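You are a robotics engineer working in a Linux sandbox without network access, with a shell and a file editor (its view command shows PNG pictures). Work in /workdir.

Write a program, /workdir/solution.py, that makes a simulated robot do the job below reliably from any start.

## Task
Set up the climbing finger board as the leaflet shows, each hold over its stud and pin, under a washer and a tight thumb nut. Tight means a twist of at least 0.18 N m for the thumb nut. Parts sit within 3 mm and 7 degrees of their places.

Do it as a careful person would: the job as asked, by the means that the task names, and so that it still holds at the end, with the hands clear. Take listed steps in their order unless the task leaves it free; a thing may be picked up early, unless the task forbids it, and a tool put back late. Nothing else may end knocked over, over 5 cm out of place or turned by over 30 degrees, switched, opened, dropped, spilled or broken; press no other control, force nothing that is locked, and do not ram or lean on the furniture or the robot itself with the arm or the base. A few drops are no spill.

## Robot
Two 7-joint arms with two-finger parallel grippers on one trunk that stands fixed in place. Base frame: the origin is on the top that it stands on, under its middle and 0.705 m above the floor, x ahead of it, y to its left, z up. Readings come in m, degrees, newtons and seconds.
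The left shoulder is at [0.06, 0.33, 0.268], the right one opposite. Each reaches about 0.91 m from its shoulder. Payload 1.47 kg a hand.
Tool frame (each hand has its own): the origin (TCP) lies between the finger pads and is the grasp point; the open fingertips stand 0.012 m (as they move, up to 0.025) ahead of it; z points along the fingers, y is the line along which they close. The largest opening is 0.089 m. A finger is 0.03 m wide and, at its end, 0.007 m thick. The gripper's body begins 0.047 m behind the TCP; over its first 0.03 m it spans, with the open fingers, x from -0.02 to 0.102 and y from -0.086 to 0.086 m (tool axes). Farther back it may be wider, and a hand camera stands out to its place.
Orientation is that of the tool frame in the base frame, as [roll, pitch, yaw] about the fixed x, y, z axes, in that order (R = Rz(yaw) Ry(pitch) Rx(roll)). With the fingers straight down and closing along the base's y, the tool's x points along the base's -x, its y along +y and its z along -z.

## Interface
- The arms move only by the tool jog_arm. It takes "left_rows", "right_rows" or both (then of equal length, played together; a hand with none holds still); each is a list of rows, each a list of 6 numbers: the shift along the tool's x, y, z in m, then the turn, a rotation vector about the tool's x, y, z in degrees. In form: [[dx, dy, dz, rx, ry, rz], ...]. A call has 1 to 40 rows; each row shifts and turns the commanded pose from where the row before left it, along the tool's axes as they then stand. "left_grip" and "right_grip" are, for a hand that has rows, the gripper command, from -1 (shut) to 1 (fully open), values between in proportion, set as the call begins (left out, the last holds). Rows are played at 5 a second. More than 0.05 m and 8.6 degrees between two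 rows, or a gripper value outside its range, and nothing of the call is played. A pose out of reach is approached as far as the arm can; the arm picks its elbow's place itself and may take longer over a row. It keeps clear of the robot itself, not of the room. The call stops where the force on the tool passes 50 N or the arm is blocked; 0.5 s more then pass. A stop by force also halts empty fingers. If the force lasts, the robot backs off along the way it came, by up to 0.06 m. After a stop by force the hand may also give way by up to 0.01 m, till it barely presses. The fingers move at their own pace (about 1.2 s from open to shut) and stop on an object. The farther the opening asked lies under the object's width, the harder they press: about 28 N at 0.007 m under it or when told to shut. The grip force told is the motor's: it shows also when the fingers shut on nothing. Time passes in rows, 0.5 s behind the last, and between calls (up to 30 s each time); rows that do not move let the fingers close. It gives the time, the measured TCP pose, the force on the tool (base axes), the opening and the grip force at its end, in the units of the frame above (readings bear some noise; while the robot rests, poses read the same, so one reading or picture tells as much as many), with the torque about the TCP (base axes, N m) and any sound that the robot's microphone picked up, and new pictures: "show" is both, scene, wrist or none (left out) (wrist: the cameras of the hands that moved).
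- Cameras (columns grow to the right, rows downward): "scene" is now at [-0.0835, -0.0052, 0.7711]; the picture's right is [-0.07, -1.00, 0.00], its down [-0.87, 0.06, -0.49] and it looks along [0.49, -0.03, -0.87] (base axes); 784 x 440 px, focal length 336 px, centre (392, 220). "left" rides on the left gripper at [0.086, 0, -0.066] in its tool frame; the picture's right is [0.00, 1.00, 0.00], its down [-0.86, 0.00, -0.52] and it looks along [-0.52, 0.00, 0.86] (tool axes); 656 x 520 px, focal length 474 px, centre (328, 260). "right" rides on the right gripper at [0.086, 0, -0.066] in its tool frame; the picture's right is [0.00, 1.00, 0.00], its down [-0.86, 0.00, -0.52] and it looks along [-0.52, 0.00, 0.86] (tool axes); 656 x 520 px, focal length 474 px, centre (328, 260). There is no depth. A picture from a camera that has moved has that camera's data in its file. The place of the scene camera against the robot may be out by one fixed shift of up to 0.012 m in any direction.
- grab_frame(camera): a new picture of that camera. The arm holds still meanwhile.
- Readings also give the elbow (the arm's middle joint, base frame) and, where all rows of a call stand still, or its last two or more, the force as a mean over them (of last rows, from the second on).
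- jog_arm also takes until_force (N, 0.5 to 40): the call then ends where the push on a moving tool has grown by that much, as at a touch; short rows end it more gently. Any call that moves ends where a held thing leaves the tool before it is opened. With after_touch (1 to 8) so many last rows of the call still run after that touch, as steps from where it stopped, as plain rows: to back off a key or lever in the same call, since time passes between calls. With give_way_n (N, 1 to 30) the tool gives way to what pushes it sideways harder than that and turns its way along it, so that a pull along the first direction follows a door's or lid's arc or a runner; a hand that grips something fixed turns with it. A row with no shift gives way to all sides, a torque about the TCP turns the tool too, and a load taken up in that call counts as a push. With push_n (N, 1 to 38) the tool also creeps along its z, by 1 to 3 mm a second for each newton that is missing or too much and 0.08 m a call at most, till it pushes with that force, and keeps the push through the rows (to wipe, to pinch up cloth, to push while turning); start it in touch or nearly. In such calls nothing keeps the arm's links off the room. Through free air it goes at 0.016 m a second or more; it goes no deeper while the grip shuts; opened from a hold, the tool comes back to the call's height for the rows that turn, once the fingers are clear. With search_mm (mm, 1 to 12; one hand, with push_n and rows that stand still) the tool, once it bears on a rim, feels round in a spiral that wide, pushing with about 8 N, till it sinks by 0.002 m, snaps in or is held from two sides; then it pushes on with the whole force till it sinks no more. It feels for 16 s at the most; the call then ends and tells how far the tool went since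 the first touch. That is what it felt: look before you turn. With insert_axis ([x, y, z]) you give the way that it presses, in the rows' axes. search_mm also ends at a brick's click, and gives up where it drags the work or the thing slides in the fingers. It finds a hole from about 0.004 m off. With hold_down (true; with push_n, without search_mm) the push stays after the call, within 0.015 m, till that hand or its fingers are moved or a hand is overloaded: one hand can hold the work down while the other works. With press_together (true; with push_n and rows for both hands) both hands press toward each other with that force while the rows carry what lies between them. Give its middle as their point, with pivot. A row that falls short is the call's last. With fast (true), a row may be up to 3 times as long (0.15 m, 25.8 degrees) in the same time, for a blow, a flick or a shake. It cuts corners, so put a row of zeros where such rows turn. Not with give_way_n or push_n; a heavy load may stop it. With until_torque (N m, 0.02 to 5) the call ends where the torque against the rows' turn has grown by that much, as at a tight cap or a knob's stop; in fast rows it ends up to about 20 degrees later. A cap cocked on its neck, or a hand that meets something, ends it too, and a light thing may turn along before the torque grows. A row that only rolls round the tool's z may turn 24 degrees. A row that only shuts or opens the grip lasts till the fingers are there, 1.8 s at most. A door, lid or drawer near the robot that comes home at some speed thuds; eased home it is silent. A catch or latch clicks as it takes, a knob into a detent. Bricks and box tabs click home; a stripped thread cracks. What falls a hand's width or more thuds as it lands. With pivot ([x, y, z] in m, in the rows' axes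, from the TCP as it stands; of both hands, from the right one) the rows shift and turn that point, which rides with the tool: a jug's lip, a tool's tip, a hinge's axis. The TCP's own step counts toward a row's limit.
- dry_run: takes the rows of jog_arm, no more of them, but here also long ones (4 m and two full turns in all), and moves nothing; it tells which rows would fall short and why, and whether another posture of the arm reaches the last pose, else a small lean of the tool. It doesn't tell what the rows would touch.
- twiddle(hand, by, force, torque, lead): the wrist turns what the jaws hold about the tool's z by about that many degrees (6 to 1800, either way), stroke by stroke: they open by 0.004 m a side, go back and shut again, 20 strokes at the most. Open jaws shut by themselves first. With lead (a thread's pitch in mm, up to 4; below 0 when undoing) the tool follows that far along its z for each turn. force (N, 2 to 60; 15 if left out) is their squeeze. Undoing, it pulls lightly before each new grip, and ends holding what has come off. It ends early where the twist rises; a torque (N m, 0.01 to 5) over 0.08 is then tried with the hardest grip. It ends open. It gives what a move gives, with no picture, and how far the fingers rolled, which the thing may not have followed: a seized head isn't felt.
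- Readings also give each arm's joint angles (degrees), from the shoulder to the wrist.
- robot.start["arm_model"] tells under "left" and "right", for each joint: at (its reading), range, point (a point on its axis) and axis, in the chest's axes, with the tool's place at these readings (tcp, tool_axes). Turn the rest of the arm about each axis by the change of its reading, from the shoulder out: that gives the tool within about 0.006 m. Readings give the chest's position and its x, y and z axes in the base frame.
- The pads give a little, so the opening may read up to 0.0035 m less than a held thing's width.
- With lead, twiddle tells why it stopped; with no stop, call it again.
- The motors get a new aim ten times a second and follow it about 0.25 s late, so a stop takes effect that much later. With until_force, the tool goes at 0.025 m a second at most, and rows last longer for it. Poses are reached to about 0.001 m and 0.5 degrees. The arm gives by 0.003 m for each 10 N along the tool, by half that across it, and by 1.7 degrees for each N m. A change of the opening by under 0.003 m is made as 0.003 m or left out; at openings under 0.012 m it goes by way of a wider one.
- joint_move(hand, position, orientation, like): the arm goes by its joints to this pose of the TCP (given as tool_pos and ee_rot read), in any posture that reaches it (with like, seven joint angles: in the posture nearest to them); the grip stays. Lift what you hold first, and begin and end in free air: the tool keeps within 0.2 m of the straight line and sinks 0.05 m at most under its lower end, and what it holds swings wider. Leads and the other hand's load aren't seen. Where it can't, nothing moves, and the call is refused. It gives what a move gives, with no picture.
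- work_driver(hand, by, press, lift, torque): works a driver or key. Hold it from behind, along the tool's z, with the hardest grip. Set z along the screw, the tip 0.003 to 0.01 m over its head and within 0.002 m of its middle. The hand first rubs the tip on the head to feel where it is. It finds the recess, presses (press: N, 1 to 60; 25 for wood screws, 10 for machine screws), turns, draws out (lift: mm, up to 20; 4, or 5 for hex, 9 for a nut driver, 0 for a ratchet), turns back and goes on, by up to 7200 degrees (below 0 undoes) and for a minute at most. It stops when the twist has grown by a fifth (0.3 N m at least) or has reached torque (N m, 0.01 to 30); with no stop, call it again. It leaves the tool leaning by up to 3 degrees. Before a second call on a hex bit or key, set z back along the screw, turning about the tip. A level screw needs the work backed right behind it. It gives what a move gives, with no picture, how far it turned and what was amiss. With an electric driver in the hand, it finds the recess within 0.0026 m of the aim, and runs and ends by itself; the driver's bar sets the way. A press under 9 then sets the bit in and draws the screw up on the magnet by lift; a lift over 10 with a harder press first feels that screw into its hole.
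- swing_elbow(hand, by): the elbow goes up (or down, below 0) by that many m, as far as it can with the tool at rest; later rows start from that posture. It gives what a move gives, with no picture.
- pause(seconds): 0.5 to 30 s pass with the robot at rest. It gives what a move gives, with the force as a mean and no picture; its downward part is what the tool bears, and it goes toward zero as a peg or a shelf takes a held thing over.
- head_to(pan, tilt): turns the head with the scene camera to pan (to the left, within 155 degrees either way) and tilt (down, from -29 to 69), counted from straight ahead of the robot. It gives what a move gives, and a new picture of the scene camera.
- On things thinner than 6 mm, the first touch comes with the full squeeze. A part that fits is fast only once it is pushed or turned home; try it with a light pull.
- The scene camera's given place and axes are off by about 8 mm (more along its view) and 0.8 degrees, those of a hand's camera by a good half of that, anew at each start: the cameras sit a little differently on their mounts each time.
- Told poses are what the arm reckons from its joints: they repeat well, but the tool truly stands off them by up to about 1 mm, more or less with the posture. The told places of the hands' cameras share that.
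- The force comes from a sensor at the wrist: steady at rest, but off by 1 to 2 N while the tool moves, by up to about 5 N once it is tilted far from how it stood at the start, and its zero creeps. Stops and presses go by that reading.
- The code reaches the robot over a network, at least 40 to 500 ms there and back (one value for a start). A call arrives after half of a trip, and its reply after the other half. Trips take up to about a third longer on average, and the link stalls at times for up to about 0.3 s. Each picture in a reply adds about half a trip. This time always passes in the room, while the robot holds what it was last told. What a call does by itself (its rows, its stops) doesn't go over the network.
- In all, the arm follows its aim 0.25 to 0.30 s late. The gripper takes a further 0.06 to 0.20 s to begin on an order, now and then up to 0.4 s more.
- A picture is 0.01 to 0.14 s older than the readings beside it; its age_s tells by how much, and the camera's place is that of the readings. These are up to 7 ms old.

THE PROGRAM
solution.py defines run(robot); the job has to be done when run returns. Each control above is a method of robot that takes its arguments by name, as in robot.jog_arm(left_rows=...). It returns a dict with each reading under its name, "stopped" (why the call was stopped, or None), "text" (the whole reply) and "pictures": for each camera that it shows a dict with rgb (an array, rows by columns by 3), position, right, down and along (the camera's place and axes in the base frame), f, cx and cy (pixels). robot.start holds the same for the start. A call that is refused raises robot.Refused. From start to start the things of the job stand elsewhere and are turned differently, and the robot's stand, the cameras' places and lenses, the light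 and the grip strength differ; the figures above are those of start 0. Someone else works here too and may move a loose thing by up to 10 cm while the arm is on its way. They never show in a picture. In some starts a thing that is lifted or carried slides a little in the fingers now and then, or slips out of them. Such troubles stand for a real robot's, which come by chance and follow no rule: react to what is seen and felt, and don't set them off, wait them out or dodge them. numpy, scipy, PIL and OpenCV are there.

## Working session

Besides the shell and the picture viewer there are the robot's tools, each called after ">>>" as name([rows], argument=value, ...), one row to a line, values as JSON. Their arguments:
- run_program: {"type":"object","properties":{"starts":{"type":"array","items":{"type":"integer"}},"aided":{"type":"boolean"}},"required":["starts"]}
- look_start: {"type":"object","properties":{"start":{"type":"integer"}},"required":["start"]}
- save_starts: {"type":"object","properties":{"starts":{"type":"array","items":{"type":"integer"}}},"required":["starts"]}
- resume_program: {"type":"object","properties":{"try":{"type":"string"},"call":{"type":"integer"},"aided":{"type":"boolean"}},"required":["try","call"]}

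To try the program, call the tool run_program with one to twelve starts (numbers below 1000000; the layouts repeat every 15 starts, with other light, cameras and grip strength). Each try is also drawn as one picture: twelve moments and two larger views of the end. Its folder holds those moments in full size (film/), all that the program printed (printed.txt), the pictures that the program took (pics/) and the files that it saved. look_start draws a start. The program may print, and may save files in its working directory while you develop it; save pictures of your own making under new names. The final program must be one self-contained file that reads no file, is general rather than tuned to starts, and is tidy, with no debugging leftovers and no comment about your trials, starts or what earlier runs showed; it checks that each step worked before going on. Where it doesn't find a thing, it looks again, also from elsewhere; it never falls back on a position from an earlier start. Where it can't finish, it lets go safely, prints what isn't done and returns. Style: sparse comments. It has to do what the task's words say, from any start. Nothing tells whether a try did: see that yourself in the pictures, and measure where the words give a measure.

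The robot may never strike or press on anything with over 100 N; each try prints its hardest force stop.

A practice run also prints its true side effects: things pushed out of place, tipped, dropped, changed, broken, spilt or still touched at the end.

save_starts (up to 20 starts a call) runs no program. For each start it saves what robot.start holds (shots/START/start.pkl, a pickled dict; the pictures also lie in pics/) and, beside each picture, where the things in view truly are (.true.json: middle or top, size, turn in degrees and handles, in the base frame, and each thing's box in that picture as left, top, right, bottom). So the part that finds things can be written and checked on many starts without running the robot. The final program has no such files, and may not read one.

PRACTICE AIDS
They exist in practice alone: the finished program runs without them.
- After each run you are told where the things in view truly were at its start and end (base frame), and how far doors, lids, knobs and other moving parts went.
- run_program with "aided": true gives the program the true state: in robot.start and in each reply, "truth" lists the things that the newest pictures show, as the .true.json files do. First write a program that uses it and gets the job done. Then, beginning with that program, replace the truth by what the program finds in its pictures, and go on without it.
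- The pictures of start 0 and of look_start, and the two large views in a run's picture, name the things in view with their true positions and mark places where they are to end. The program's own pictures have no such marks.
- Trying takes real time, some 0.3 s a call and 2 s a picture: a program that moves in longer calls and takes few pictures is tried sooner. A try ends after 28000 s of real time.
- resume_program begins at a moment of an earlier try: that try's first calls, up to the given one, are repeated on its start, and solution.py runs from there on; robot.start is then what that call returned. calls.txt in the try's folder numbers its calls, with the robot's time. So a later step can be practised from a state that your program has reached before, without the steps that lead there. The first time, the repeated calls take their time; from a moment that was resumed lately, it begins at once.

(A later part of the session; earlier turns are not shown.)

```bash
cd /workdir; cat src/g_arm.py
```

```text
# ---------------------------------------------------------------- moving an arm

STILL = [0.0] * 6
MARGIN = 3 * MM
SELF_MARGIN = 10 * MM
WANDER = 6    # degrees by which the arm may change its posture of its own accord in one row
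FINE_WRIST = np.arange(-171.0, 172, 0.75)


def grip_for(opening):
    return float(np.clip(2 * opening / FULL_OPENING - 1, -1, 1))


class Arm:
    def __init__(self, robot, hand, room):
        self.robot, self.hand, self.room = robot, hand, room
        self.kin = Kinematics(hand, robot.start)
        room.feet += [Solid(piece, flat_pose(*self.kin.shoulder[:2], 0)) for piece in ARM_FOOT]
        self.other = None
        self.mount, self.calibrated = MOUNT, False
        self.balance = np.ones(3, np.float32)
        self.load, self.grip = None, None    # the part in the fingers and its pose in the tool's frame
        self.asked = FULL_OPENING
        self.refused = []    # postures to which no way was found
        self.chance = np.random.default_rng(0)
        self.read(robot.start)

    def read(self, reply):
        get = lambda name: np.array(reply[f"{self.hand}_{name}"], float)
        self.tcp = pose(Rotation.from_euler("xyz", get("ee_rot"), degrees=True).as_matrix(), get("tool_pos"))
        self.q, self.force, self.torque = get("joint angles"), get("wrist_force"), get("ft_torque")
        self.opening = float(get("grip_width"))
        self.stopped = reply["stopped"]
        self.text = reply["text"]  #D

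    def call(self, control, **arguments):
        try:
            reply = getattr(self.robot, control)(**arguments)
        except self.robot.Refused as refusal:
            raise Refusal(f"{control} was refused: {refusal}")
        self.read(reply)
        if self.load and self.opening < self.asked + 1.5 * MM:
            part, self.load = self.load, None
            part.move(shifted(self.tcp @ self.grip, -UP * max((self.tcp @ self.grip)[2, 3] - BOARD_TOP, 0)))
            part.doubted = True
            raise Trouble(f"the {part.shape.name} slipped out of the fingers")
        return reply

    def look(self):
        return View(self.robot.grab_frame(camera=self.hand)["pictures"][self.hand], self)

    def rows(self, start, end, step):
        spin = rotvec(start[:3, :3].T @ end[:3, :3])
        n = int(max(distance(start, end) / step, np.degrees(np.linalg.norm(spin)) / 8)) + 1
        shift = (end[:3, 3] - start[:3, 3]) / n
        axes = start[:3, :3] @ Rotation.from_rotvec(np.outer(np.arange(n) / n, spin)).as_matrix()
        return [np.r_[R.T @ shift, np.degrees(spin) / n].tolist() for R in axes]

    def elbow_gap(self, T):
        """How far the upper arm and the elbow would at worst stay from the leaflet after one row to T."""
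        kin = self.kin
        q = kin.follow(self.q[None], T)[:, -1]
        wander = np.linalg.svd(kin.jacobian(*kin.frames(q))[0])[0][:, -1] * WANDER
        gaps = self.room.leaflet_gap(kin.balls(q + [wander, -wander])) - kin.radius
        return gaps[:, kin.around_elbow].min()

    def jog(self, *poses, **options):
        """Straight moves through the poses. Returns whether they ran to their end."""
        if poses and min(map(self.elbow_gap, [self.tcp, *poses])) < 0.04:
            return all(self.creep(T, **options) for T in poses)
        return self.play(poses, **options)

    def creep(self, T, step=0.03, **options):
        """Goes to T one row at a time, as the elbow may sink onto the leaflet in a call with more."""
        turning = turn_between(self.tcp, T)
        count = int(max(distance(self.tcp, T) / min(4 * step, 0.012), turning / 3)) + 1
        for left in range(count, 0, -1):
            way = np.r_[T[:3, 3] - self.tcp[:3, 3], rotvec(T[:3, :3] @ self.tcp[:3, :3].T) * (turning > 1)]
            goal = nudged(self.tcp, way / left)
            if not self.clear_elbow(goal):
                self.stopped = "its elbow would touch the leaflet"
                return False
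            if not self.play([goal], **options):
                return False
            note('hemmed', self.q, 'gap %.1f real %.1f' % (self.elbow_gap(self.tcp) * 1e3, (self.room.leaflet_gap(self.kin.balls(self.q[None])) - self.kin.radius)[:, self.kin.around_elbow].min() * 1e3), 'z %.1f' % (self.tcp[2, 3] * 1e3))  #D
        return True

    def clear_elbow(self, goal):
        """Raises the elbow if need be, and returns whether a row to the goal is then safe."""
        for _ in range(8):
            if self.elbow_gap(goal) < 0.022 and self.kin.slack(self.q) > LIMIT_SLACK:
                self.call("swing_elbow", hand=self.hand, by=0.03)
            here = self.elbow_gap(self.tcp)
            if self.elbow_gap(goal) >= min(2 * MM, here):
                return True
            if here < 2 * MM:
                break
            self.play([shifted(self.tcp, UP * 0.5 * MM)])    # the elbow swings in steps; try from another posture
            note('shaken', self.q)  #D
        return False

    def play(self, poses, step=0.03, opening=None, rest=0, **options):
        rows, last = [], self.tcp
        for T in poses:
            rows += self.rows(last, T, step)
            last = T
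        rows += [STILL] * rest
        if opening is not None:
            self.asked, options[f"{self.hand}_grip"] = opening, grip_for(opening)
        for k in range(0, len(rows), 40):
            self.call("jog_arm", **{f"{self.hand}_rows": rows[k:k + 40]}, **options)
            if self.stopped:
                break
        return not self.stopped and distance(self.tcp, last) < 6 * MM and turn_between(self.tcp, last) < 3

    def must_jog(self, *poses, **options):
        if not self.jog(*poses, **options):
            raise Trouble(f"the {self.hand} arm fell short: {self.stopped}")

    def set_opening(self, opening):
        self.jog(opening=opening, rest=1)

    def fence(self):
        """Keeps the first joint out of the range in which the shoulder's housing would graze the leaflet."""
        kin, angles = self.kin, np.arange(*self.kin.limits[0])
        balls = kin.balls(np.outer(angles, np.eye(7)[0]))[:, kin.link <= 1]
        grazing = angles[(self.room.clearance(balls) - kin.radius[kin.link <= 1]).min(1) < 0.013]
        kin.limits[0] = (grazing[grazing < self.q[0]].max(initial=kin.limits[0, 0]),
                         grazing[grazing > self.q[0]].min(initial=kin.limits[0, 1]))

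    def gaps(self, Q, low=False):
        """The least clearance of each posture. The arm stays above all parts, unless it is to work low."""
        kin, room = self.kin, self.room
        B, r, link = kin.balls(Q), kin.radius, kin.link
        far, hand = link >= 3, link == 7
        if low:
            arm = far & ~hand
            near = np.minimum(B[:, arm, 2], room.gap(B[:, arm], room.slabs + room.things(self.load), 0.09))
            gap = np.minimum((near - r[arm]).min(1), (room.clearance(B[:, ~hand]) - r[~hand]).min(1))
        else:
            arm, lowest = far, (B[:, far, 2] - r[far]).min(1)
            if self.load:
                p, R = kin.frames(Q)
                held = apply(self.grip, self.load.shape.points)
                lowest = np.minimum(lowest, p[:, 7, 2] + (R[:, 7, 2] @ held.T).min(1))
            gap = np.minimum(0.012 + 3 * (lowest - PARTS_HEIGHT), (room.clearance(B) - r).min(1))
        gap = np.minimum(gap, (room.headroom(B[:, arm]) - r[arm]).min(1) + 0.02)
        outer = link >= 4
        gap = np.minimum(gap, B[:, outer, 0].min(1) + 0.2)
        column = to_segment(B[:, outer], kin.shoulder * [1, 1, 0], kin.shoulder) - 0.055
        gap = np.minimum(gap, (column - r[outer]).min(1) - SELF_MARGIN)
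        for near, away in ((link <= 2, link >= 5), (link == 3, hand)):
            apart = np.linalg.norm(B[:, near, None][:, ::2] - B[:, None, away][:, :, ::2], axis=-1)
            gap = np.minimum(gap, (apart - r[near, None][::2] - r[away][::2]).min((1, 2)) - SELF_MARGIN)
        theirs = cKDTree(self.other.kin.balls(self.other.q[None])[0])
        apart = theirs.query(B[:, link >= 2], distance_upper_bound=0.25)[0]
        return np.minimum(gap, (apart - r[link >= 2] - 0.07).min(1))

    def strain(self, Q, gap):
        """How much a posture is to be avoided."""
        bend = Q[..., 5]
        wrist = np.maximum(25 - bend, 0) + 40 * (bend < 0) + np.maximum(bend - 130, 0)
        tight = sum(np.maximum(below - gap, 0) * rate for below, rate in ((0.036, 20), (0.022, 150), (0.012, 400)))
        drooping = sum(np.maximum(np.abs(Q[..., 1]) - over, 0) * rate for over, rate in ((70, 0.02), (82, 0.1)))
        return tight + drooping + wrist * 0.02 + np.maximum(25 - self.kin.slack(Q), 0) * 0.05

    def trace(self, Q, goals, low=True, steps=4):
        """Where straight moves through the goals lead from each of the postures, and the worst strain on the way."""
        cost = np.zeros(len(Q))
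        for goal in goals:
            path = self.kin.follow(Q, goal, steps)
            gap = self.gaps(path.reshape(-1, 7), low).reshape(path.shape[:2])
            reached = np.linalg.norm(self.kin.frames(path[:, -1])[0][:, 7] - goal[:3, 3], axis=1) < MM
            ok = reached & (gap.min(1) >= MARGIN) & (self.kin.slack(path).min(1) > 1)
            strain = self.strain(path, gap).max(1) + np.abs(np.diff(path, axis=1)).max((1, 2)) * 0.01
            cost = np.maximum(cost, np.where(ok, strain, np.inf))
            Q = path[:, -1]
        return Q, cost

    def barred(self, Q):
        return np.any([np.abs(Q - q).max(1) < 14 for q in self.refused], 0)

    def rated(self, Q, low=False):
        gap = self.gaps(Q, low)
        return np.where((gap < MARGIN) | (self.kin.slack(Q) < 1) | self.barred(Q), np.inf, self.strain(Q, gap))

    def best_posture(self, T, then=()):
        """The easiest posture at T from which the straight moves `then` stay clear, and its cost."""
        way = lambda Q: np.linalg.norm(Q - self.q, axis=1) * 0.004
        Q = self.kin.postures(T)
        if 0 < len(Q) < 120:
            Q = self.kin.postures(T, FINE_WRIST)
        if not len(Q):
            return None, np.inf
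        cost = self.rated(Q)
        keep = np.argsort(cost + way(Q))[:24]
        Q, cost = Q[keep], cost[keep]
        if then and cost[0] < np.inf:
            cost = np.maximum(cost, self.trace(Q, then)[1])
            ends = self.kin.postures(then[-1], FINE_WRIST) if cost.min() > 2.5 else []
            if len(ends):
                ends = ends[np.argsort(self.rated(ends, True))[:12]]
                starts, back = self.trace(ends, [*then[-2::-1], T], steps=8)
                back = np.max([back, self.rated(starts), self.rated(ends, True)], 0)
                Q, cost = np.vstack([Q, starts]), np.r_[cost, back]
        k = (cost + way(Q)).argmin()
        return Q[k], (cost + way(Q))[k]

    def route(self, goal):
        """Joint-space waypoints to the goal, with as much room around the arm as can be had."""
        ends = self.gaps(np.array([self.q, goal]))

        def free(a, b):
            Q = np.linspace(a, b, int(np.abs(b - a).max() / 3) + 2)
            need = np.full(len(Q), leeway)
            for end, gap in zip((self.q, goal), ends):
                need = np.minimum(need, gap - MM + np.abs(Q - end).max(1) * leeway / 50)
            return np.all(self.gaps(Q) >= need) and not np.any(self.barred(Q) & (np.abs(Q - self.q).max(1) > 28))

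        def lifted(q, by):
            return self.kin.follow(q[None], shifted(self.kin.tool(q), UP * by), 3)[0, -1]

        ways = ([[goal]] + [[lifted((self.q + goal) / 2, by), goal] for by in (0.03, 0.07)]
                + [[lifted(self.q, by), lifted(goal, by), goal] for by in (0.04, 0.09, 0.15)])
        for leeway in (0.02, 0.011, 0.005):
            for way in ways:
                if self.kin.slack(np.array(way)).min() > 0.9 and all(map(free, [self.q] + way, way)):
                    return way
            way = self.explore(goal, free)
            if way:
                return way
        self.refused.append(goal)
        raise Refusal(f"no free way for the {self.hand} arm")

    def explore(self, goal, free):
        """A way found by growing trees of postures from both ends, or None."""
        trees = [([self.q], [-1]), ([goal], [-1])]
        low, high = self.kin.limits.T + [[15], [-15]]

        def grow(tree, target, reach):
            k = np.linalg.norm(np.array(tree[0]) - target, axis=1).argmin()
            step = target - tree[0][k]
            new = tree[0][k] + step * min(1, reach / (np.abs(step).max() + 1e-9))
            if not free(tree[0][k], new):
                return None
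            tree[0].append(new)
            tree[1].append(k)
            return new

        def branch(tree):
            k, nodes = len(tree[0]) - 1, []
            while k >= 0:
                nodes.append(tree[0][k])
                k = tree[1][k]
            return nodes

        for n in range(600):
            middle = self.q + (goal - self.q) * self.chance.random()
            middle[1] *= self.chance.random()
            sample = np.clip(middle + self.chance.normal(size=7) * (10 + n / 8), low, high)
            new = grow(trees[n % 2], sample, self.chance.choice((15, 50)))
            if new is not None and grow(trees[1 - n % 2], new, 400) is not None:
                nodes = branch(trees[0])[::-1] + branch(trees[1])[1:]
                way, k = [], 0
                while k < len(nodes) - 1:
                    k = next(j for j in range(len(nodes) - 1, k, -1) if j == k + 1 or free(nodes[k], nodes[j]))
                    way.append(nodes[k])
                return way
        return None

    def legs(self, a, b):
        """Splits a joint move so that the tool stays near the straight line in each piece."""
        p = self.kin.frames(np.linspace(a, b, 15))[0][:, 7]
        astray = to_segment(p, p[0], p[-1] + 1e-9).max() > 0.1 or p[:, 2].min() < min(p[0, 2], p[-1, 2]) - 0.03
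        if astray or np.abs(b - a).max() > 150:
            return self.legs(a, (a + b) / 2) + self.legs((a + b) / 2, b)
        return [b]

    def joint_leg(self, a, b, splits=2):
        T = self.kin.tool(b)
        angles = Rotation.from_matrix(T[:3, :3]).as_euler("xyz", degrees=True)
        try:
            self.call("joint_move", hand=self.hand, position=T[:3, 3].tolist(), orientation=angles.tolist(),
                      like=b.tolist())
        except Refusal:
            note('refused leg', splits, self.q, b, show(T), 'gap %.1f' % (self.gaps(b[None])[0] * 1e3))  #D
            if not splits:
                self.refused.append(b)
                raise
            self.joint_leg(a, (a + b) / 2, splits - 1)
            return self.joint_leg((a + b) / 2, b, splits - 1)
        if self.stopped or np.abs(self.q - b).max() > 30:
            raise Trouble(f"the {self.hand} arm left its way: {self.stopped}")

    def travel(self, goal):
        last = self.q
        for waypoint in self.route(goal):
            for q in self.legs(last, waypoint):
                self.joint_leg(last, q)
                last = q

    def go(self, T, then=()):
        """Goes to T above the parts, straight if that leaves the arm well placed for the moves `then`."""
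        q, cost = self.best_posture(T, then)
        path = self.kin.follow(self.q[None], T, 16)[0]
        gap = self.gaps(path)
        smooth = np.abs(np.diff(path, axis=0)).max() < 14 and self.kin.slack(path).min() > 20
        if smooth and gap.min() > min(gap[0], gap[-1], 0.02) - MM and gap[-1] >= MARGIN:
            strain = max(self.strain(path[-1], gap[-1]), self.trace(path[-1:], then)[1][0])
            if strain < cost + 0.2 and distance(self.kin.tool(path[-1]), T) < MM:
                return self.must_jog(T, step=0.025 if self.load else 0.045)
        for _ in range(3):
            if not np.isfinite(cost):
                break
            try:
                return self.travel(q)
            except Refusal:
                q, cost = self.best_posture(T, then)
        raise Trouble(f"no posture of the {self.hand} arm reaches {np.round(T[:3, 3], 3)}")

    def raised(self, T, load=None, grip=None):
        """T lifted until the hand, and a part in it, are above all other parts."""
        hand = self.kin.link == 7
        lowest = (apply(T, self.kin.centre[hand])[:, 2] - self.kin.radius[hand]).min()
        if load:
            lowest = min(lowest, apply(T @ grip, load.shape.points)[:, 2].min())
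        return shifted(T, UP * max(PARTS_HEIGHT + 0.008 - lowest, 0))

    def rise(self):
        T = self.raised(self.tcp, self.load, self.grip)
        if distance(T, self.tcp) > MM:
            self.must_jog(T, step=0.02)

    def viewpoint(self, target, reach, bearing, slant, roll):
        """Tool pose from which the camera, `slant` off the plumb line toward the bearing, looks at the target."""
        sight = swing(UP, turn(2, bearing) @ turn(1, slant) @ UP) @ hand_down(roll)
        camera = pose(sight @ turn(2, 90) @ turn(0, -7), target - reach * sight[:, 2])
        return camera @ inv(self.mount)

    def observe(self, target, reach, stations, rolls=range(0, 360, 30)):
        """A picture of the target from the easiest of the stations (bearing, slant), or None."""
        options = [self.viewpoint(target, reach, *station, roll) for station in stations for roll in rolls]
        options.sort(key=lambda T: turn_between(T, self.tcp) + 300 * distance(T, self.tcp))
        best, least, found = None, np.inf, 0
        for T in options:
            cost = self.best_posture(T)[1]
            found += np.isfinite(cost)
            if cost < least:
                best, least = T, cost
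            if least < 0.5 or found >= 6 and least < 2.5:
                break
        if best is None:
            return None
        self.go(best)
        return self.look()

    def park(self):
        """Out of the other arm's way, high over the side of the bench."""
        side = np.sign(self.kin.shoulder[1])
        place = self.kin.shoulder + (0.36, 0.18 * side, 0.1)
        if np.linalg.norm(self.tcp[:3, 3] - place) > 0.02:
            self.rise()
            yaw = heading(self.tcp[:, 0])
            self.go(min((pose(hand_down(yaw + more), place) for more in (0, 60, -60, 120, -120, 180)),
                        key=lambda T: self.best_posture(T)[1]))
```

```bash
cd /workdir; cat src/h_survey.py
```

```text
# ---------------------------------------------------------------- getting to know the bench

STOCK = {**{shape: 1 for shape in [*RUNGS.values(), *HOLDS.values()]}, WASHER: 4, NUT: 4, PEG: 3}
PLAN_MIDDLE, PLAN_SCALE = (0.134, 0.0443), 0.314    # the panel "from above" on the leaflet's face
LEAFLET_FACE = pose(turn(0, 59.8), (0, 0, 0.0055))
WOOD_TINTS = ((1.14, 1.06), (1, 1), (0.78, 0.86))    # the board's red, green and blue, in dim and in bright light
PEG_SEAT = 6 * MM
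NUT_START = 7.5 * MM    # a nut rests this far over its seat until it is turned


def around(slant, first=0, count=8):
    return [(first + 360 * k / count, slant) for k in range(count)]


def fit_mount(board, views):
    """Fits the board, lying flat on the table, together with the mount of the camera."""
    views[0].arm.mount = MOUNT
    return fit(BOARD, board, views, (8, 8, 0.35, 0.03, 0.03, 2), reaches=(22, 16, 10, 6, 4, 2.5, 2, 2), calibrate=True)


def white_balance(views, board):
    """The gains of red, green and blue that take a strong colour cast off the bare board."""
    top = apply(board, [(x * MM, y * MM, BOARD_TOP) for x in range(-130, 131, 20) for y in range(-90, 91, 20)])
    seen = np.vstack([view.sample(view.smooth, view.project(top))[view.shows(view.project(top))] for view in views])
    seen = seen[(seen.max(1) < 245) & (seen[:, 1] > 90)]
    if len(seen) < 40:
        return np.ones(3, np.float32)
    wood = np.array([np.interp(seen[:, 1], (160, 240), tints) for tints in WOOD_TINTS]).T
    excess = np.median(wood * seen[:, 1:2] / seen, 0) - 1
    return np.float32(1 + np.sign(excess) * np.clip(np.abs(excess) - 0.02, 0, 0.2))


def paper_share(views, leaflet):
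    """How white the worse of the two side margins of a leaflet in that place would be."""
    shares = []
    for side in (-1, 1):
        strip = [(side * x, y, 0) for x in (0.19, 0.2) for y in np.arange(0.01, 0.25, 0.01)]
        margin = apply(leaflet @ LEAFLET_FACE, strip)
        seen = [view.sample(view.likeness("white"), view.project(margin))[view.shows(view.project(margin))]
                for view in views]
        shares.append(np.concatenate(seen + [np.zeros(8)]).mean())
    return min(shares)


def find_leaflet(views, board):
    """The pose of the leaflet in the pictures of a camera that is not yet calibrated, or None."""
    views[0].arm.balance = white_balance(views, board)
    facing = lambda T: apply(inv(T), views[0].eye)[1] < 0
    fits = find_panels(LEAFLET, views, board, facing, doubts=(10, 10, 4, 0.7, 0.7, 3), reaches=(16, 10, 6, 3, 2))
    fits = [f for f in fits if f.score > 0.45 and paper_share(views, f.pose) > 0.4]
    found = max(fits, key=lambda f: f.score * f.seen, default=None)
    return found and levelled(found.pose)


def read_plan(view, leaflet):
    """The steps as (shape, pose on the board) that the leaflet's last panel shows, or None."""
    face = leaflet @ LEAFLET_FACE @ flat_pose(*PLAN_MIDDLE, 0)
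    shifts = np.array([(x, y, 0) for x in range(-6, 7) for y in range(-6, 7)]) * MM

    def sampled(image, points):
        drawn = np.array(points) * MM * PLAN_SCALE
        return view.sample(image, view.project(apply(face, drawn + shifts[:, None]))).mean(1)

    rings = [circle(18, 12, (x, y, 0)) for x, y, _ in STUDS]
    coloured = np.max([view.likeness(colour) for colour in HOLDS], 0)
    pegs = np.array([sampled(view.likeness("purple"), circle(6, 4, (x, y, 0))) for x, y in PEG_HOLES])
    k = (sum(sampled(coloured, ring) for ring in rings) + np.sort(pegs, 0)[-3:].sum(0)).argmax()
    pegs, paper = pegs[:, k], sampled(view.smooth, [(x, y, 0) for x in (-185, 185) for y in (-50, 50)])[k]
    tints = np.float32([[sampled(view.smooth, ring)[k] / paper for ring in rings]])
    off_hue = np.abs(wrapped(cv2.cvtColor(tints, cv2.COLOR_RGB2HSV)[0, :, :1] - [COLOURS[c][0] for c in HOLDS]))
    colours = [list(HOLDS)[i] for i in off_hue.argmin(1)]
    if len(set(colours)) < 4 or off_hue.min(1).max() > 30 or np.sort(pegs)[-3] < np.sort(pegs)[-4] + 0.2:
        return None
    light = [sampled(view.smooth.mean(2), [(x, y, 0) for x in (-12, 0, 12)])[k] for y in DOWEL_ROWS]
    on_board = lambda x, y, z, yaw=0: flat_pose(x * MM, y * MM, z, yaw)
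    washer_level = BOARD_TOP + HOLDS["red"].height
    return ([(shape, on_board(0, DOWEL_ROWS[i], BOARD_TOP)) for shape, i in zip(RUNGS.values(), np.argsort(light))]
            + [(HOLDS[colour], on_board(x, y, BOARD_TOP, yaw)) for colour, (x, y, yaw) in zip(colours, STUDS)]
            + [(WASHER, on_board(x, y, washer_level)) for x, y, _ in STUDS]
            + [(NUT, on_board(x, y, washer_level + WASHER.height)) for x, y, _ in STUDS]
            + [(PEG, on_board(*PEG_HOLES[i], PEG_SEAT)) for i in sorted(np.argsort(pegs)[-3:])])


class Bench:
    """Keeps track of the board, the leaflet and the parts."""

    def __init__(self, robot):
        self.room = Room()
        self.arms = [Arm(robot, hand, self.room) for hand in ("right", "left")]
        self.arms[0].other, self.arms[1].other = self.arms[::-1]
        self.steps = None
        self.board_doubted = False

    def nearest_arm(self, point):
        return min(self.arms, key=lambda arm: np.linalg.norm(arm.kin.shoulder[:2] - point[:2]))

    def seek_board(self):
        for arm in self.arms:
            side = np.sign(arm.kin.shoulder[1])
            for x, y in ((0.42, 0.03), (0.42, 0.25), (0.62, 0.1), (0.25, 0.1), (0.45, -0.18), (0.62, 0.35)):
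                view = arm.observe(np.array([x, y * side, 0]), 0.5, [(0, 0), (90 * side, 15), (180, 15)])
                board = find_board(view) if view else None
                if board is not None:
                    return arm, fit_mount(levelled(board), [view]).pose
            arm.park()
        raise Trouble("the finger board was not found")

    def seek_leaflet(self, arm, board):
        """Looks across the board to each of its sides; returns the pictures and the leaflet's pose."""
        for side in (90, 0, 180, -90):
            way, views = heading(board[:, 0]) + side, []
            target = board[:3, 3] + turn(2, way) @ (0.2, 0, 0.1)
            for slant, aside in ((35, 0), (25, -35), (25, 35)):
                views += filter(None, [arm.observe(target, 0.5, [(way + 180 + aside, slant)])])
                found = find_leaflet(views, board) if len(views) > 1 else None
                if found is not None:
                    return views, found
        raise Trouble("the leaflet was not found")

    def calibrate(self, arm):
        """Finds the camera's true mount, and with it the board's place, from pictures of the peg holes."""
        board = self.room.board
        target, yaw = apply(board, (0, -0.04, BOARD_TOP)), heading(board[:, 0])
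        views = []
        for reach, bearing, slant, roll in ((0.26, 0, 0, -90), (0.22, -90, 35, -90), (0.22, 0, 35, 0),
                                            (0.24, 90, 20, 90), (0.22, 180, 35, 180), (0.24, -90, 20, 135),
                                            (0.24, 45, 25, -135), (0.24, 135, 25, -45), (0.3, 0, 0, 45)):
            stations = [(yaw + bearing + more, slant) for more in (0, 20, -20)]
            views += filter(None, [arm.observe(target, reach, stations, [yaw + roll + more for more in (0, 20, -20)])])
            if len(views) >= 6:
                arm.mount = MOUNT
                starts = [T for T in map(find_board, views[:3]) if T is not None]
                start = flat_pose(*np.mean(starts, 0)[:2, 3], 0, heading(starts[0][:, 0])) if starts else board
                found = fit_mount(start, views)
                if found.holes > 0.8:
                    arm.calibrated, arm.balance = True, white_balance(views, found.pose)
                    return self.room.set_board(found.pose)
        raise Trouble(f"the {arm.hand} camera could not be calibrated")

    def read_leaflet(self, arm):
        leaflet = self.room.leaflet
        target = apply(leaflet @ LEAFLET_FACE, (*PLAN_MIDDLE, 0))
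        facing = heading(-leaflet[:, 1])
        for reach, aside, slant in ((0.26, 0, 45), (0.22, -25, 40), (0.3, 25, 40), (0.2, 0, 35)):
            view = arm.observe(target, reach, [(facing + aside + more, slant) for more in (0, -15, 15)])
            self.steps = view and read_plan(view, fit(LEAFLET, leaflet, [view], (3, 3, 1, 0.3, 0.3, 0.5)).pose)
            if self.steps:
                return
        raise Trouble("the leaflet could not be read")

    def survey(self):
        """Finds the board, the leaflet and the parts; returns the steps that the leaflet shows."""
        for arm in self.arms:
            arm.must_jog(shifted(arm.tcp, UP * max(0.36 - arm.tcp[2, 3], 0)), opening=FULL_OPENING)
        self.arms[1].park()
        first, board = self.seek_board()
        self.room.set_board(board)
        views, self.room.leaflet = self.seek_leaflet(first, board)
        for arm in (first, first.other):
            arm.other.park()
            self.calibrate(arm)
            if arm is first:
                self.room.leaflet = fit(LEAFLET, self.room.leaflet, views, (8, 8, 0.3, 0.01, 0.01, 2),
                                        reaches=(16, 10, 6, 4, 2.5, 2)).pose
                self.read_leaflet(arm)
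                for each in self.arms:
                    each.fence()
            self.survey_side(arm)
        for shape, count in STOCK.items():
            self.hunt(shape, count, 4)
        return self.steps

    def survey_side(self, arm):
        """Looks over the bench at the end of the board that is nearer to this arm."""
        board = self.room.board
        side = np.sign((arm.kin.shoulder - arm.other.kin.shoulder) @ board[:3, 0])
        yaw, views = heading(board[:, 0]), []
        for x, y, bearing in ((0.17, -0.1, -90), (0.17, 0.1, -45), (0.36, 0.1, 90), (0.36, -0.13, 180),
                              (0.24, -0.15, 135), (0.32, -0.02, 0)):
            target = apply(board, (side * x, y, 0))
            stations = [(yaw + 90 - side * (90 - bearing) + more, 15) for more in (0, 40, -40)]
            view = arm.observe(target, 0.38, stations) or arm.observe(target, 0.38, around(30))
            views += filter(None, [view])
        if len(views) < 2:
            raise Trouble(f"the {arm.hand} camera cannot look over the bench")
        sightings = self.sightings(views)
        self.find_tray(arm, views, sightings)
        self.admit(sightings)

    def find_tray(self, arm, views, sightings):
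        """Takes the mat or tray that best fits the pictures and the parts that they show."""
        room = self.room

        def merit(score, *tray):
            room.set_tray(arm.hand, *tray)
            return score + 0.08 * sum(room.bears(Part(f.shape, room.settled(f.shape, f.pose))) for f in sightings)

        options = []
        for found in find_panels(MAT, views, room.board, doubts=(10, 10, 0.1, 0.02, 0.02, 3), reaches=(10, 6, 3, 2)):
            if found.score > 0.4:
                trays = [fit(TRAY, found.pose @ flat_pose(0, 0, 0, turned), views, (3, 3, 0.1, 0.02, 0.02, 1),
                             reaches=(3, 2)) for turned in (0, 180)]
                options += [(found.score + 0.2, MAT, found.pose)]
                options += [(found.score + tray.holes, TRAY, tray.pose) for tray in trays]
        note('trays', sorted(((round(merit(*o), 2), round(o[0], 2), o[1].name, (o[2][:2, 3] * 1e3).round().tolist()) for o in options), reverse=True)[:4])  #D
        if options:
            room.set_tray(arm.hand, *max(options, key=lambda option: merit(*option))[1:])

    def follow_board(self, views, reaches=(16, 10, 6, 4, 2.5, 2), start=None):
        """Updates the place of the board, which lies loose and creeps as it is worked on."""
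        start = levelled(self.room.board if start is None else start)
        found = fit(Assembly(self.room), start, views, (4, 4, 0.7, 0.05, 0.05, 1.5), reaches=reaches)
        note('board', show(found.pose), 'sc %.2f seen %.2f' % (found.score, found.seen))  #D
        self.board_doubted = found.score < 0.45
        if not self.board_doubted:
            self.room.set_board(found.pose)

    def survey_board(self):
        """Pictures of the whole board, whose place is updated from them."""
        middle = apply(self.room.board, UP * BOARD_TOP)
        arm = self.nearest_arm(middle)
        self.take_turn(arm)
        views = self.views_of(arm, middle, 0.34)
        if not views:
            raise Trouble("the finger board cannot be looked over")
        for start in [self.room.board] + [T for T in map(find_board, views) if T is not None]:
            self.follow_board(views, (30, 20, 12, 8, 5, 3, 2), start)
            if not self.board_doubted:
                return views
        raise Lost("the finger board is no longer where it was")

    def sightings(self, views):
        """Checks the known parts against new pictures, and returns the fits of the others that these show.

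        A part that is not where it was stays on the list, in doubt, until it turns up.
        """
        others = []
        for shape, count in STOCK.items():
            parts = [part for part in self.room.parts if part.shape is shape]
            for part in parts:
                showing = [view for view in views if view.sees(part.middle, 25)]
                if showing and not part.placed:
                    found = refit(shape, part.pose, showing, (3, 3, 2, 4, 4, 6), (8, 5, 3, 2))
                    part.doubted = not found.convincing
                    if found.convincing and len(showing) > 1:
                        part.move(self.room.settled(shape, found.pose))
            sure = [part.pose for part in parts if not part.doubted]
            if len(sure) < count:
                others += find_parts(shape, views, sure)
        return others

    def admit(self, sightings):
        """Takes each sighting that could be real for a part in doubt, or else for one that was not yet seen."""
        for found in sightings:
            new = Part(found.shape, self.room.settled(found.shape, found.pose))
            if not self.room.bears(new):
                continue
            alike = [part for part in self.room.parts if part.shape is new.shape]
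            away = {part: np.linalg.norm(part.middle - new.middle) for part in alike if part.doubted}
            complete = len(alike) >= STOCK[new.shape]
            if away and (complete or min(away.values()) < 0.11):
                part = min(away, key=away.get)
                part.move(new.pose)
                part.doubted = False
            elif not complete:
                self.room.parts.append(new)

    def views_of(self, arm, point, reach):
        """Pictures of one place from three sides."""
        first = heading(arm.kin.shoulder - point)
        views = [arm.observe(point, reach, [(first + bearing + more, slant) for more in (0, 30, -30)])
                 for bearing, slant in ((0, 8), (-70, 25), (70, 25))]
        return list(filter(None, views))

    def look_around(self, point, reach=0.3):
        arm = self.nearest_arm(point)
        self.take_turn(arm)
        views = self.views_of(arm, point, reach)
        if len(views) > 1:
            if self.room.on_board(point):
                self.follow_board(views)
            self.admit(self.sightings(views))
        note('look_around', point, len(views), [(p.shape.name, p.middle * 1e3) for p in self.room.parts if p.doubted], len(self.room.parts))  #D

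    def find_doubted(self):
        """Looks again for each part that was moved, let go or missed since the last time."""
        if self.board_doubted:
            self.survey_board()
        for part in self.room.parts:
            for reach in (0.27, 0.42):
                if part.doubted and part.sought is not part.pose:
                    self.look_around(part.middle, reach)
            if part.doubted and part.sought is not part.pose and self.room.on_board(part.middle):
                self.hunt(part.shape, len(self.loose(part.shape)) + 1)
            part.sought = part.pose if part.doubted else None

    def loose(self, shape):
        return [part for part in self.room.parts if part.shape is shape and not part.placed and not part.doubted]

    def hunt(self, shape, wanted=1, looks=None):
        """Looks for missing parts where they were last seen, and then all over the bench."""
        board = self.room.board
        lost = [part.middle * (1, 1, 0) for part in self.room.parts if part.shape is shape and part.doubted]
        home = apply(board, (-0.3 if shape in [*HOLDS.values(), *RUNGS.values()] else 0.3, 0, 0))
        places = [apply(board, (x, y, 0)) for x in np.arange(-0.48, 0.5, 0.16) for y in (-0.17, 0.03, 0.2)]
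        places = [p for p in places if self.room.clearance(p) > 0.03]
        places.sort(key=lambda p: min(np.linalg.norm(p - q) for q in lost + [home]))
        for point in (lost + places)[:looks]:
            if len(self.loose(shape)) < wanted:
                self.look_around(point)

    def seek(self, shape):
        """Sees to it that a loose part of that kind is known."""
        self.hunt(shape, looks=4)
        for arm in self.arms:
            if not self.loose(shape):
                self.take_turn(arm)
                self.survey_side(arm)
        self.hunt(shape)
        if not self.loose(shape):
            raise Lost(f"a {shape.name} is nowhere to be seen")

    def take_turn(self, arm):
        arm.other.park()
        arm.rise()
        if not arm.load and arm.opening < FULL_OPENING - 4 * MM:
            arm.set_opening(FULL_OPENING)
```

```bash
cd /workdir; cat q.py dv.py faultsol.py devsol.py dev.py ed.py exp1.py ldstate.py; sed -n 1,122p src/b_kin.py | grep -n -A22 -E "^def (tip_reach|finger_bodies)"
```

```text
exec(open('dv.py').read())
job=bench('029_start66','state14.pkl');V=[rp('029_start66',i) for i in (124,125,126)]
job.room.set_board(V[0].p['board'])
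p=min([p for p in job.room.parts if p.shape is PEG],key=lambda p:p.middle[0]);p.move(flat_pose(.4383,.0695,.0142));p.doubted=True
job.admit(job.sightings(V));print(show(p.pose),p.doubted)
t=time.time();shape,target=job.steps[14]
for a in job.arms: a.park=lambda:None
job.arms[0].q=np.array([104.5,-35.8,-89.9,111.4,-37.8,72.8,-152.4])
pl=job.choose(shape,target);print(pl.part is p,pl.arm.hand,pl.mounts,pl.cost,show(p.pose@pl.tool),show(pl.goal@pl.tool),time.time()-t)
exec(open('/workdir/dev.py').read())
from ld import L,S,uv,xy
from mont import mont
import time,sys
class FA:
    def __init__(s): s.mount=MOUNT.copy();s.opening=.089;s.calibrated=False;s.balance=np.ones(3,np.float32);s.room=Room();s.tcp=np.eye(4)
def load(run,ids,arm):
    out=[]
    for i in ids:
        p=L(run,i);arm.opening=p.get('opening',.089);out.append(View(p,arm))
    return out
def show(T): return 'p%s rpy%s'%(np.round(T[:3,3]*1e3,2),np.round(Rotation.from_matrix(T[:3,:3]).as_euler('xyz',degrees=True),2))
def overlay(view,items,zoom=1,box=None,gamma=1):
    im=np.ascontiguousarray(view.rgb[:,:,::-1]);o=np.zeros(2)
    if gamma!=1: im=(255*(im/255.)**gamma).astype(np.uint8)
    if box is not None:
        c=view.project(box[0]) if len(box[0])==3 else np.array(box[0]);o=np.round(c-np.array(box[1:])/2)
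        im=cv2.warpAffine(im,np.array([[1,0,-o[0]],[0,1,-o[1]]]),tuple(box[1:]))
    im=cv2.resize(im,None,fx=zoom,fy=zoom,interpolation=cv2.INTER_CUBIC)
    for shape,T in items:
        for P,N,k in shape.edges(apply(inv(T),view.eye),(5 if zoom>2 else 4)/view.scale(apply(T,shape.middle))):
            if not len(P): continue
            px=view.project(apply(T,P))
            for p,ok in zip(px,view.shows(px)):
                q=(p-o+.5)*zoom-.5
                if np.abs(q).max()<5000: cv2.circle(im,tuple(np.round(q*8).astype(int)),8 if zoom>1.5 else 4,(255,255,0) if ok else (255,0,255),-1,cv2.LINE_AA,3)
    return im
B0=flat_pose(.416,.093,0,45)
def calib(run,ids):
    arm=FA();V=load(run,ids,arm)
    f=fit(BOARD,B0,V,(5,5,1,.1,.1,2),reaches=(20,14,10,6,4,2.5,2,2),calibrate=True);arm.calibrated=True
    for v in V: v.covered=None
    return arm,f,V
def grid(im,low,step,every=20):
    im=np.ascontiguousarray(np.nan_to_num(im)[::-1,:,::-1].astype(np.uint8));h,w=im.shape[:2]
    for g in range(-600,700,every):
        x=int(round((g*MM-low[0])/step));y=h-1-int(round((g*MM-low[1])/step))
        cv2.line(im,(x,0),(x,8),(0,0,255));cv2.putText(im,str(g),(x,18),0,.33,(255,0,0));cv2.line(im,(0,y),(8,y),(0,0,255));cv2.putText(im,str(g),(9,y),0,.33,(255,0,0))
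    return im
def mosaic(V,plane,low,high,step):
    st=[]
    for v in V:
        im,ok=v.flattened(plane,low,high,step);im[~ok]=np.nan;st.append(im)
    import warnings;warnings.simplefilter('ignore')
    return grid(np.nanmedian(st,0),low,step)
def rp(run,i,arms=None):
    p=pickle.load(open(glob.glob(f'/workdir/runs/{run}*/p{i:03d}.pkl')[0],'rb'));p['rgb']=cv2.imdecode(p['rgb'],1)
    a=FA() if arms is None else arms[p['hand']]
    if arms is None: a.mount=p['mount'];a.calibrated=p.get('calibrated',p['board'] is not None);a.room.board=p['board']
    a.balance=p.get('balance',a.balance);a.opening=p['opening'];a.tcp=p['tcp'];a.load=None;v=View(p,a);v.p=p;return v
def state(run,name='state.pkl'): return pickle.load(open(glob.glob(f'/workdir/runs/{run}*/{name}')[0],'rb'))
BY={s.name:s for s in STOCK}
def pics(run,ids,out='v/a.png',cols=5,scale=.5,items=None):
    ims=[]
    for i in ids:
        v=rp(run,i);ims.append(overlay(v,items) if items else v.rgb[:,:,::-1].copy())
    mont(ims,cols,out,scale,list(ids))
class FR:
    class Refused(Exception): pass
    def __init__(s,i=4): s.start=S(i)
exec(open('/workdir/ldstate.py').read())
def note(*a): pass
def bench(run,name='state.pkl'):
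    job=Job(FR());restore(job,state(run,name),True);return job
exec(open('/workdir/dev.py').read());exec(open('/workdir/hook.py').read())
_bring,_mount,_run=Job.bring,Job.mount,run
FAULTS={}
def bring(self,plan,above):
    k=len(self.done);arm=plan.arm
    if FAULTS.get(k)=='drop' and plan.mounts:
        del FAULTS[k];T=arm.raised(plan.goal@plan.tool,arm.load,arm.grip);u=RNG.uniform(.15,1)
        mid=nudged(arm.tcp,np.r_[(T[:3,3]-arm.tcp[:3,3])*u+UP*RNG.uniform(0,.04),0,0,0])
        if arm.best_posture(mid)[1]<np.inf: arm.go(mid)
        note('FAULT drop',arm.load.shape.name,show(arm.tcp@arm.grip));asked=arm.asked;part,arm.load=arm.load,None
        arm.set_opening(min(arm.opening+.012,FULL_OPENING));arm.load=part;arm.set_opening(asked)
    return _bring(self,plan,above)
def mount(self,plan):
    k=len(self.done);arm=plan.arm;f=FAULTS.get(k)
    if f=='wrong':
        del FAULTS[k];note('FAULT wrong');plan.goal=shifted(plan.goal,self.room.board[:3,0]*.04*(1 if k==15 else -1))
    if f=='lean':
        del FAULTS[k];note('FAULT lean');_bring(self,plan,.024);self.sight_load(arm,arm.look())
        G=shifted(plan.goal,UP*.0145);G=pose(Rotation.from_rotvec(arm.tcp[:3,1]*np.radians(24)).as_matrix()@G[:3,:3],G[:3,3])
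        arm.play([self.tool_for(arm,G,.01)],step=.003,until_force=4);arm.play([self.tool_for(arm,G)],step=.002,until_force=4)
        return self.let_go(arm,plan.release)
    return _mount(self,plan)
Job.bring,Job.mount=bring,mount
def run(robot):
    global RNG
    RNG=np.random.default_rng(int(abs(np.sum(robot.start['pictures']['left']['rgb'][::9,::9].astype(int)))))
    FAULTS.update({int(RNG.integers(2,6)):'drop',int(RNG.integers(6,10)):'drop',int(RNG.integers(10,14)):'drop'})
    FAULTS.update(zip(RNG.permutation([14,15,16]).tolist(),('drop',str(RNG.choice(['lean','lean','wrong'])))))
    note('FAULTS',FAULTS);_run(robot)
exec(open('/workdir/dev.py').read());exec(open('/workdir/hook.py').read())
_run=run
def run(robot):
    _run(robot)
import pickle,glob,os
SRC=''.join(open(f).read() for f in sorted(glob.glob('/workdir/src/*.py')))
exec(compile(SRC,'src','exec'))
np.set_printoptions(precision=4,suppress=True,linewidth=170)
from scipy.optimize import least_squares
def sub(f,a,b):
    f='src/'+f+'.py';s=open(f).read();assert s.count(a)==1,(f,a,s.count(a));open(f,'w').write(s.replace(a,b))
def between(f,a,b,new):
    f='src/'+f+'.py';s=open(f).read();assert s.count(a)==1,(f,a,s.count(a));i=s.index(a);j=s.index(b,i) if b else len(s);open(f,'w').write(s[:i]+new+s[j:])
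exec(open('/workdir/dev.py').read());exec(open('/workdir/hook.py').read())
def resume(robot,run,name):
    s=pickle.load(open('/workdir/shots/4/start.pkl','rb'));s.update(robot.pause(seconds=.5))
    class R:
        start=s;Refused=robot.Refused
        def __getattr__(self,k): return getattr(robot,k)
    job=Job(R());load_state(job,f'/workdir/runs/{run}/{name}');return job
def run(robot):
    job=resume(robot,'022_start47','state13.pkl');arm=job.arms[1]
    np.set_printoptions(precision=1,suppress=True,linewidth=200)
    def say(t): print('%-28s'%t,arm.q,'gap %.1f'%(arm.gaps(arm.q[None],True)[0]*1e3),show(arm.tcp),'t%.1f'%_NOW[0],'LEANT'*('leant' in arm.text),arm.stopped or '')
    say('start');T0=arm.tcp
    arm.play([shifted(T0,UP*.02)]);say('up 20');T1=arm.tcp
    for n in (1,3,5): arm.play([],rest=n);say(f'rest {n}')
    arm.call('swing_elbow',hand='left',by=.03);say('swing');print(arm.text[-400:])
    arm.play([],rest=1);say('rest 1')
    arm.play([],rest=5);say('rest 5')
    arm.play([],rest=1,opening=.02);say('close')
    arm.play([],rest=1,opening=.042);say('open')
    for step,uf in ((.02,None),(.003,None),(.02,6),(.003,6)):
        o={'until_force':uf} if uf else {}
        arm.call('swing_elbow',hand='left',by=.03);say('swing')
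        arm.play([shifted(T1,-UP*.012)],step=step,**o);say(f'down {step} {uf}')
        arm.play([T1],step=step,**o);say(f'up {step} {uf}')
    def jm(T,q1):
        Q=arm.kin.postures(T,np.arange(-171,172,.25));Q=Q[np.abs(Q-arm.q).max(1)<30];q=Q[np.abs(Q[:,0]-q1).argmin()]
        try: arm.call('joint_move',hand='left',position=T[:3,3].tolist(),orientation=Rotation.from_matrix(T[:3,:3]).as_euler('xyz',degrees=True).tolist(),like=q.tolist());say(f'jm {q1}');print('   want',q,show(T))
        except Refusal as e: print('refused',q1,e)
    for q1 in (174.5,173.5,172,174): jm(T1,q1)
    for dz in (.01,.02,.03,.04): jm(shifted(T1,-UP*dz),174)
    arm.play([],rest=1,opening=.035);say('close')
    arm.play([],rest=1,opening=.042);say('open')
    jm(T1,174)
def restore(job,d,poses=False):
    r=job.room;by={s.name:s for s in [*STOCK,MAT,TRAY]}
    r.leaflet=d['leaflet'];r.parts=[]
    if 'trays' in d: r.trays={('right' if T[1,3]<0 else 'left'):(by[n],T) for n,T in d['trays']}
    else: r.trays=[(TRAY if any(np.allclose(p['back'],s['back']) for p in d['posts']) else MAT,inv(s['back'])) for s in d['slabs'][1:]]
    if isinstance(r.trays,list): r.trays={('right' if T[1,3]<0 else 'left'):(k,T) for k,T in r.trays}
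    r.set_board(d['arms'][0][1])
    for n,T,pl in d['parts']: p=Part(by[n],T);p.placed=pl;r.parts.append(p)
    for a,(m,b,q) in zip(job.arms,d['arms']):
        a.mount,a.calibrated=m,True
        if poses: a.q=q;a.tcp=a.kin.tool(q)
        a.fence()
    for a,b in zip(job.arms,d.get('balances',[])): a.balance=b
    job.steps=[(by[n],T) for n,T in d['steps']]
    job.done={k:r.parts[i] for k,i in d.get('done',{}).items()}
    for p,x in zip(r.parts,d.get('doubted',[])): p.doubted=x
28:def tip_reach(opening):
29-    """How far the fingertips stand ahead of the TCP; they swing on 55 mm links."""
30-    return 0.055 * np.sqrt(1 - ((opening - 0.018) / 0.11) ** 2) - 0.030
31-
32-
33-class Kinematics:
34-    def __init__(self, hand, start):
35-        model = start["arm_model"][hand]
36-        self.sense = np.sign(model["axis"][0][2])
37-        self.shoulder = np.add(model["point"][0], start["chest position"])
38-        self.limits = np.array(model["range"], float)
39-        balls = [(k, c, r) for k, a, b, r in CAPSULES for c in beads(a, b)]
40-        self.link = np.array([b[0] for b in balls])
41-        self.centre = np.array([b[1] for b in balls]) * [1, -self.sense, 1]
42-        self.radius = np.array([b[2] for b in balls])
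43-        self.around_elbow = np.isin(self.link, (2, 3)) | (self.link == 1) & (self.centre[:, 2] > 0.11)
44-
45-    def frames(self, q):
46-        """Origins and axes of the seven joint frames and the tool, for postures q of shape (n, 7)."""
47-        p, R = np.tile(self.shoulder, (len(q), 1)), np.tile(np.eye(3), (len(q), 1, 1))
48-        origins, axes = [], []
49-        for i in range(7):
50-            p = p + R @ LINKS[i]
```

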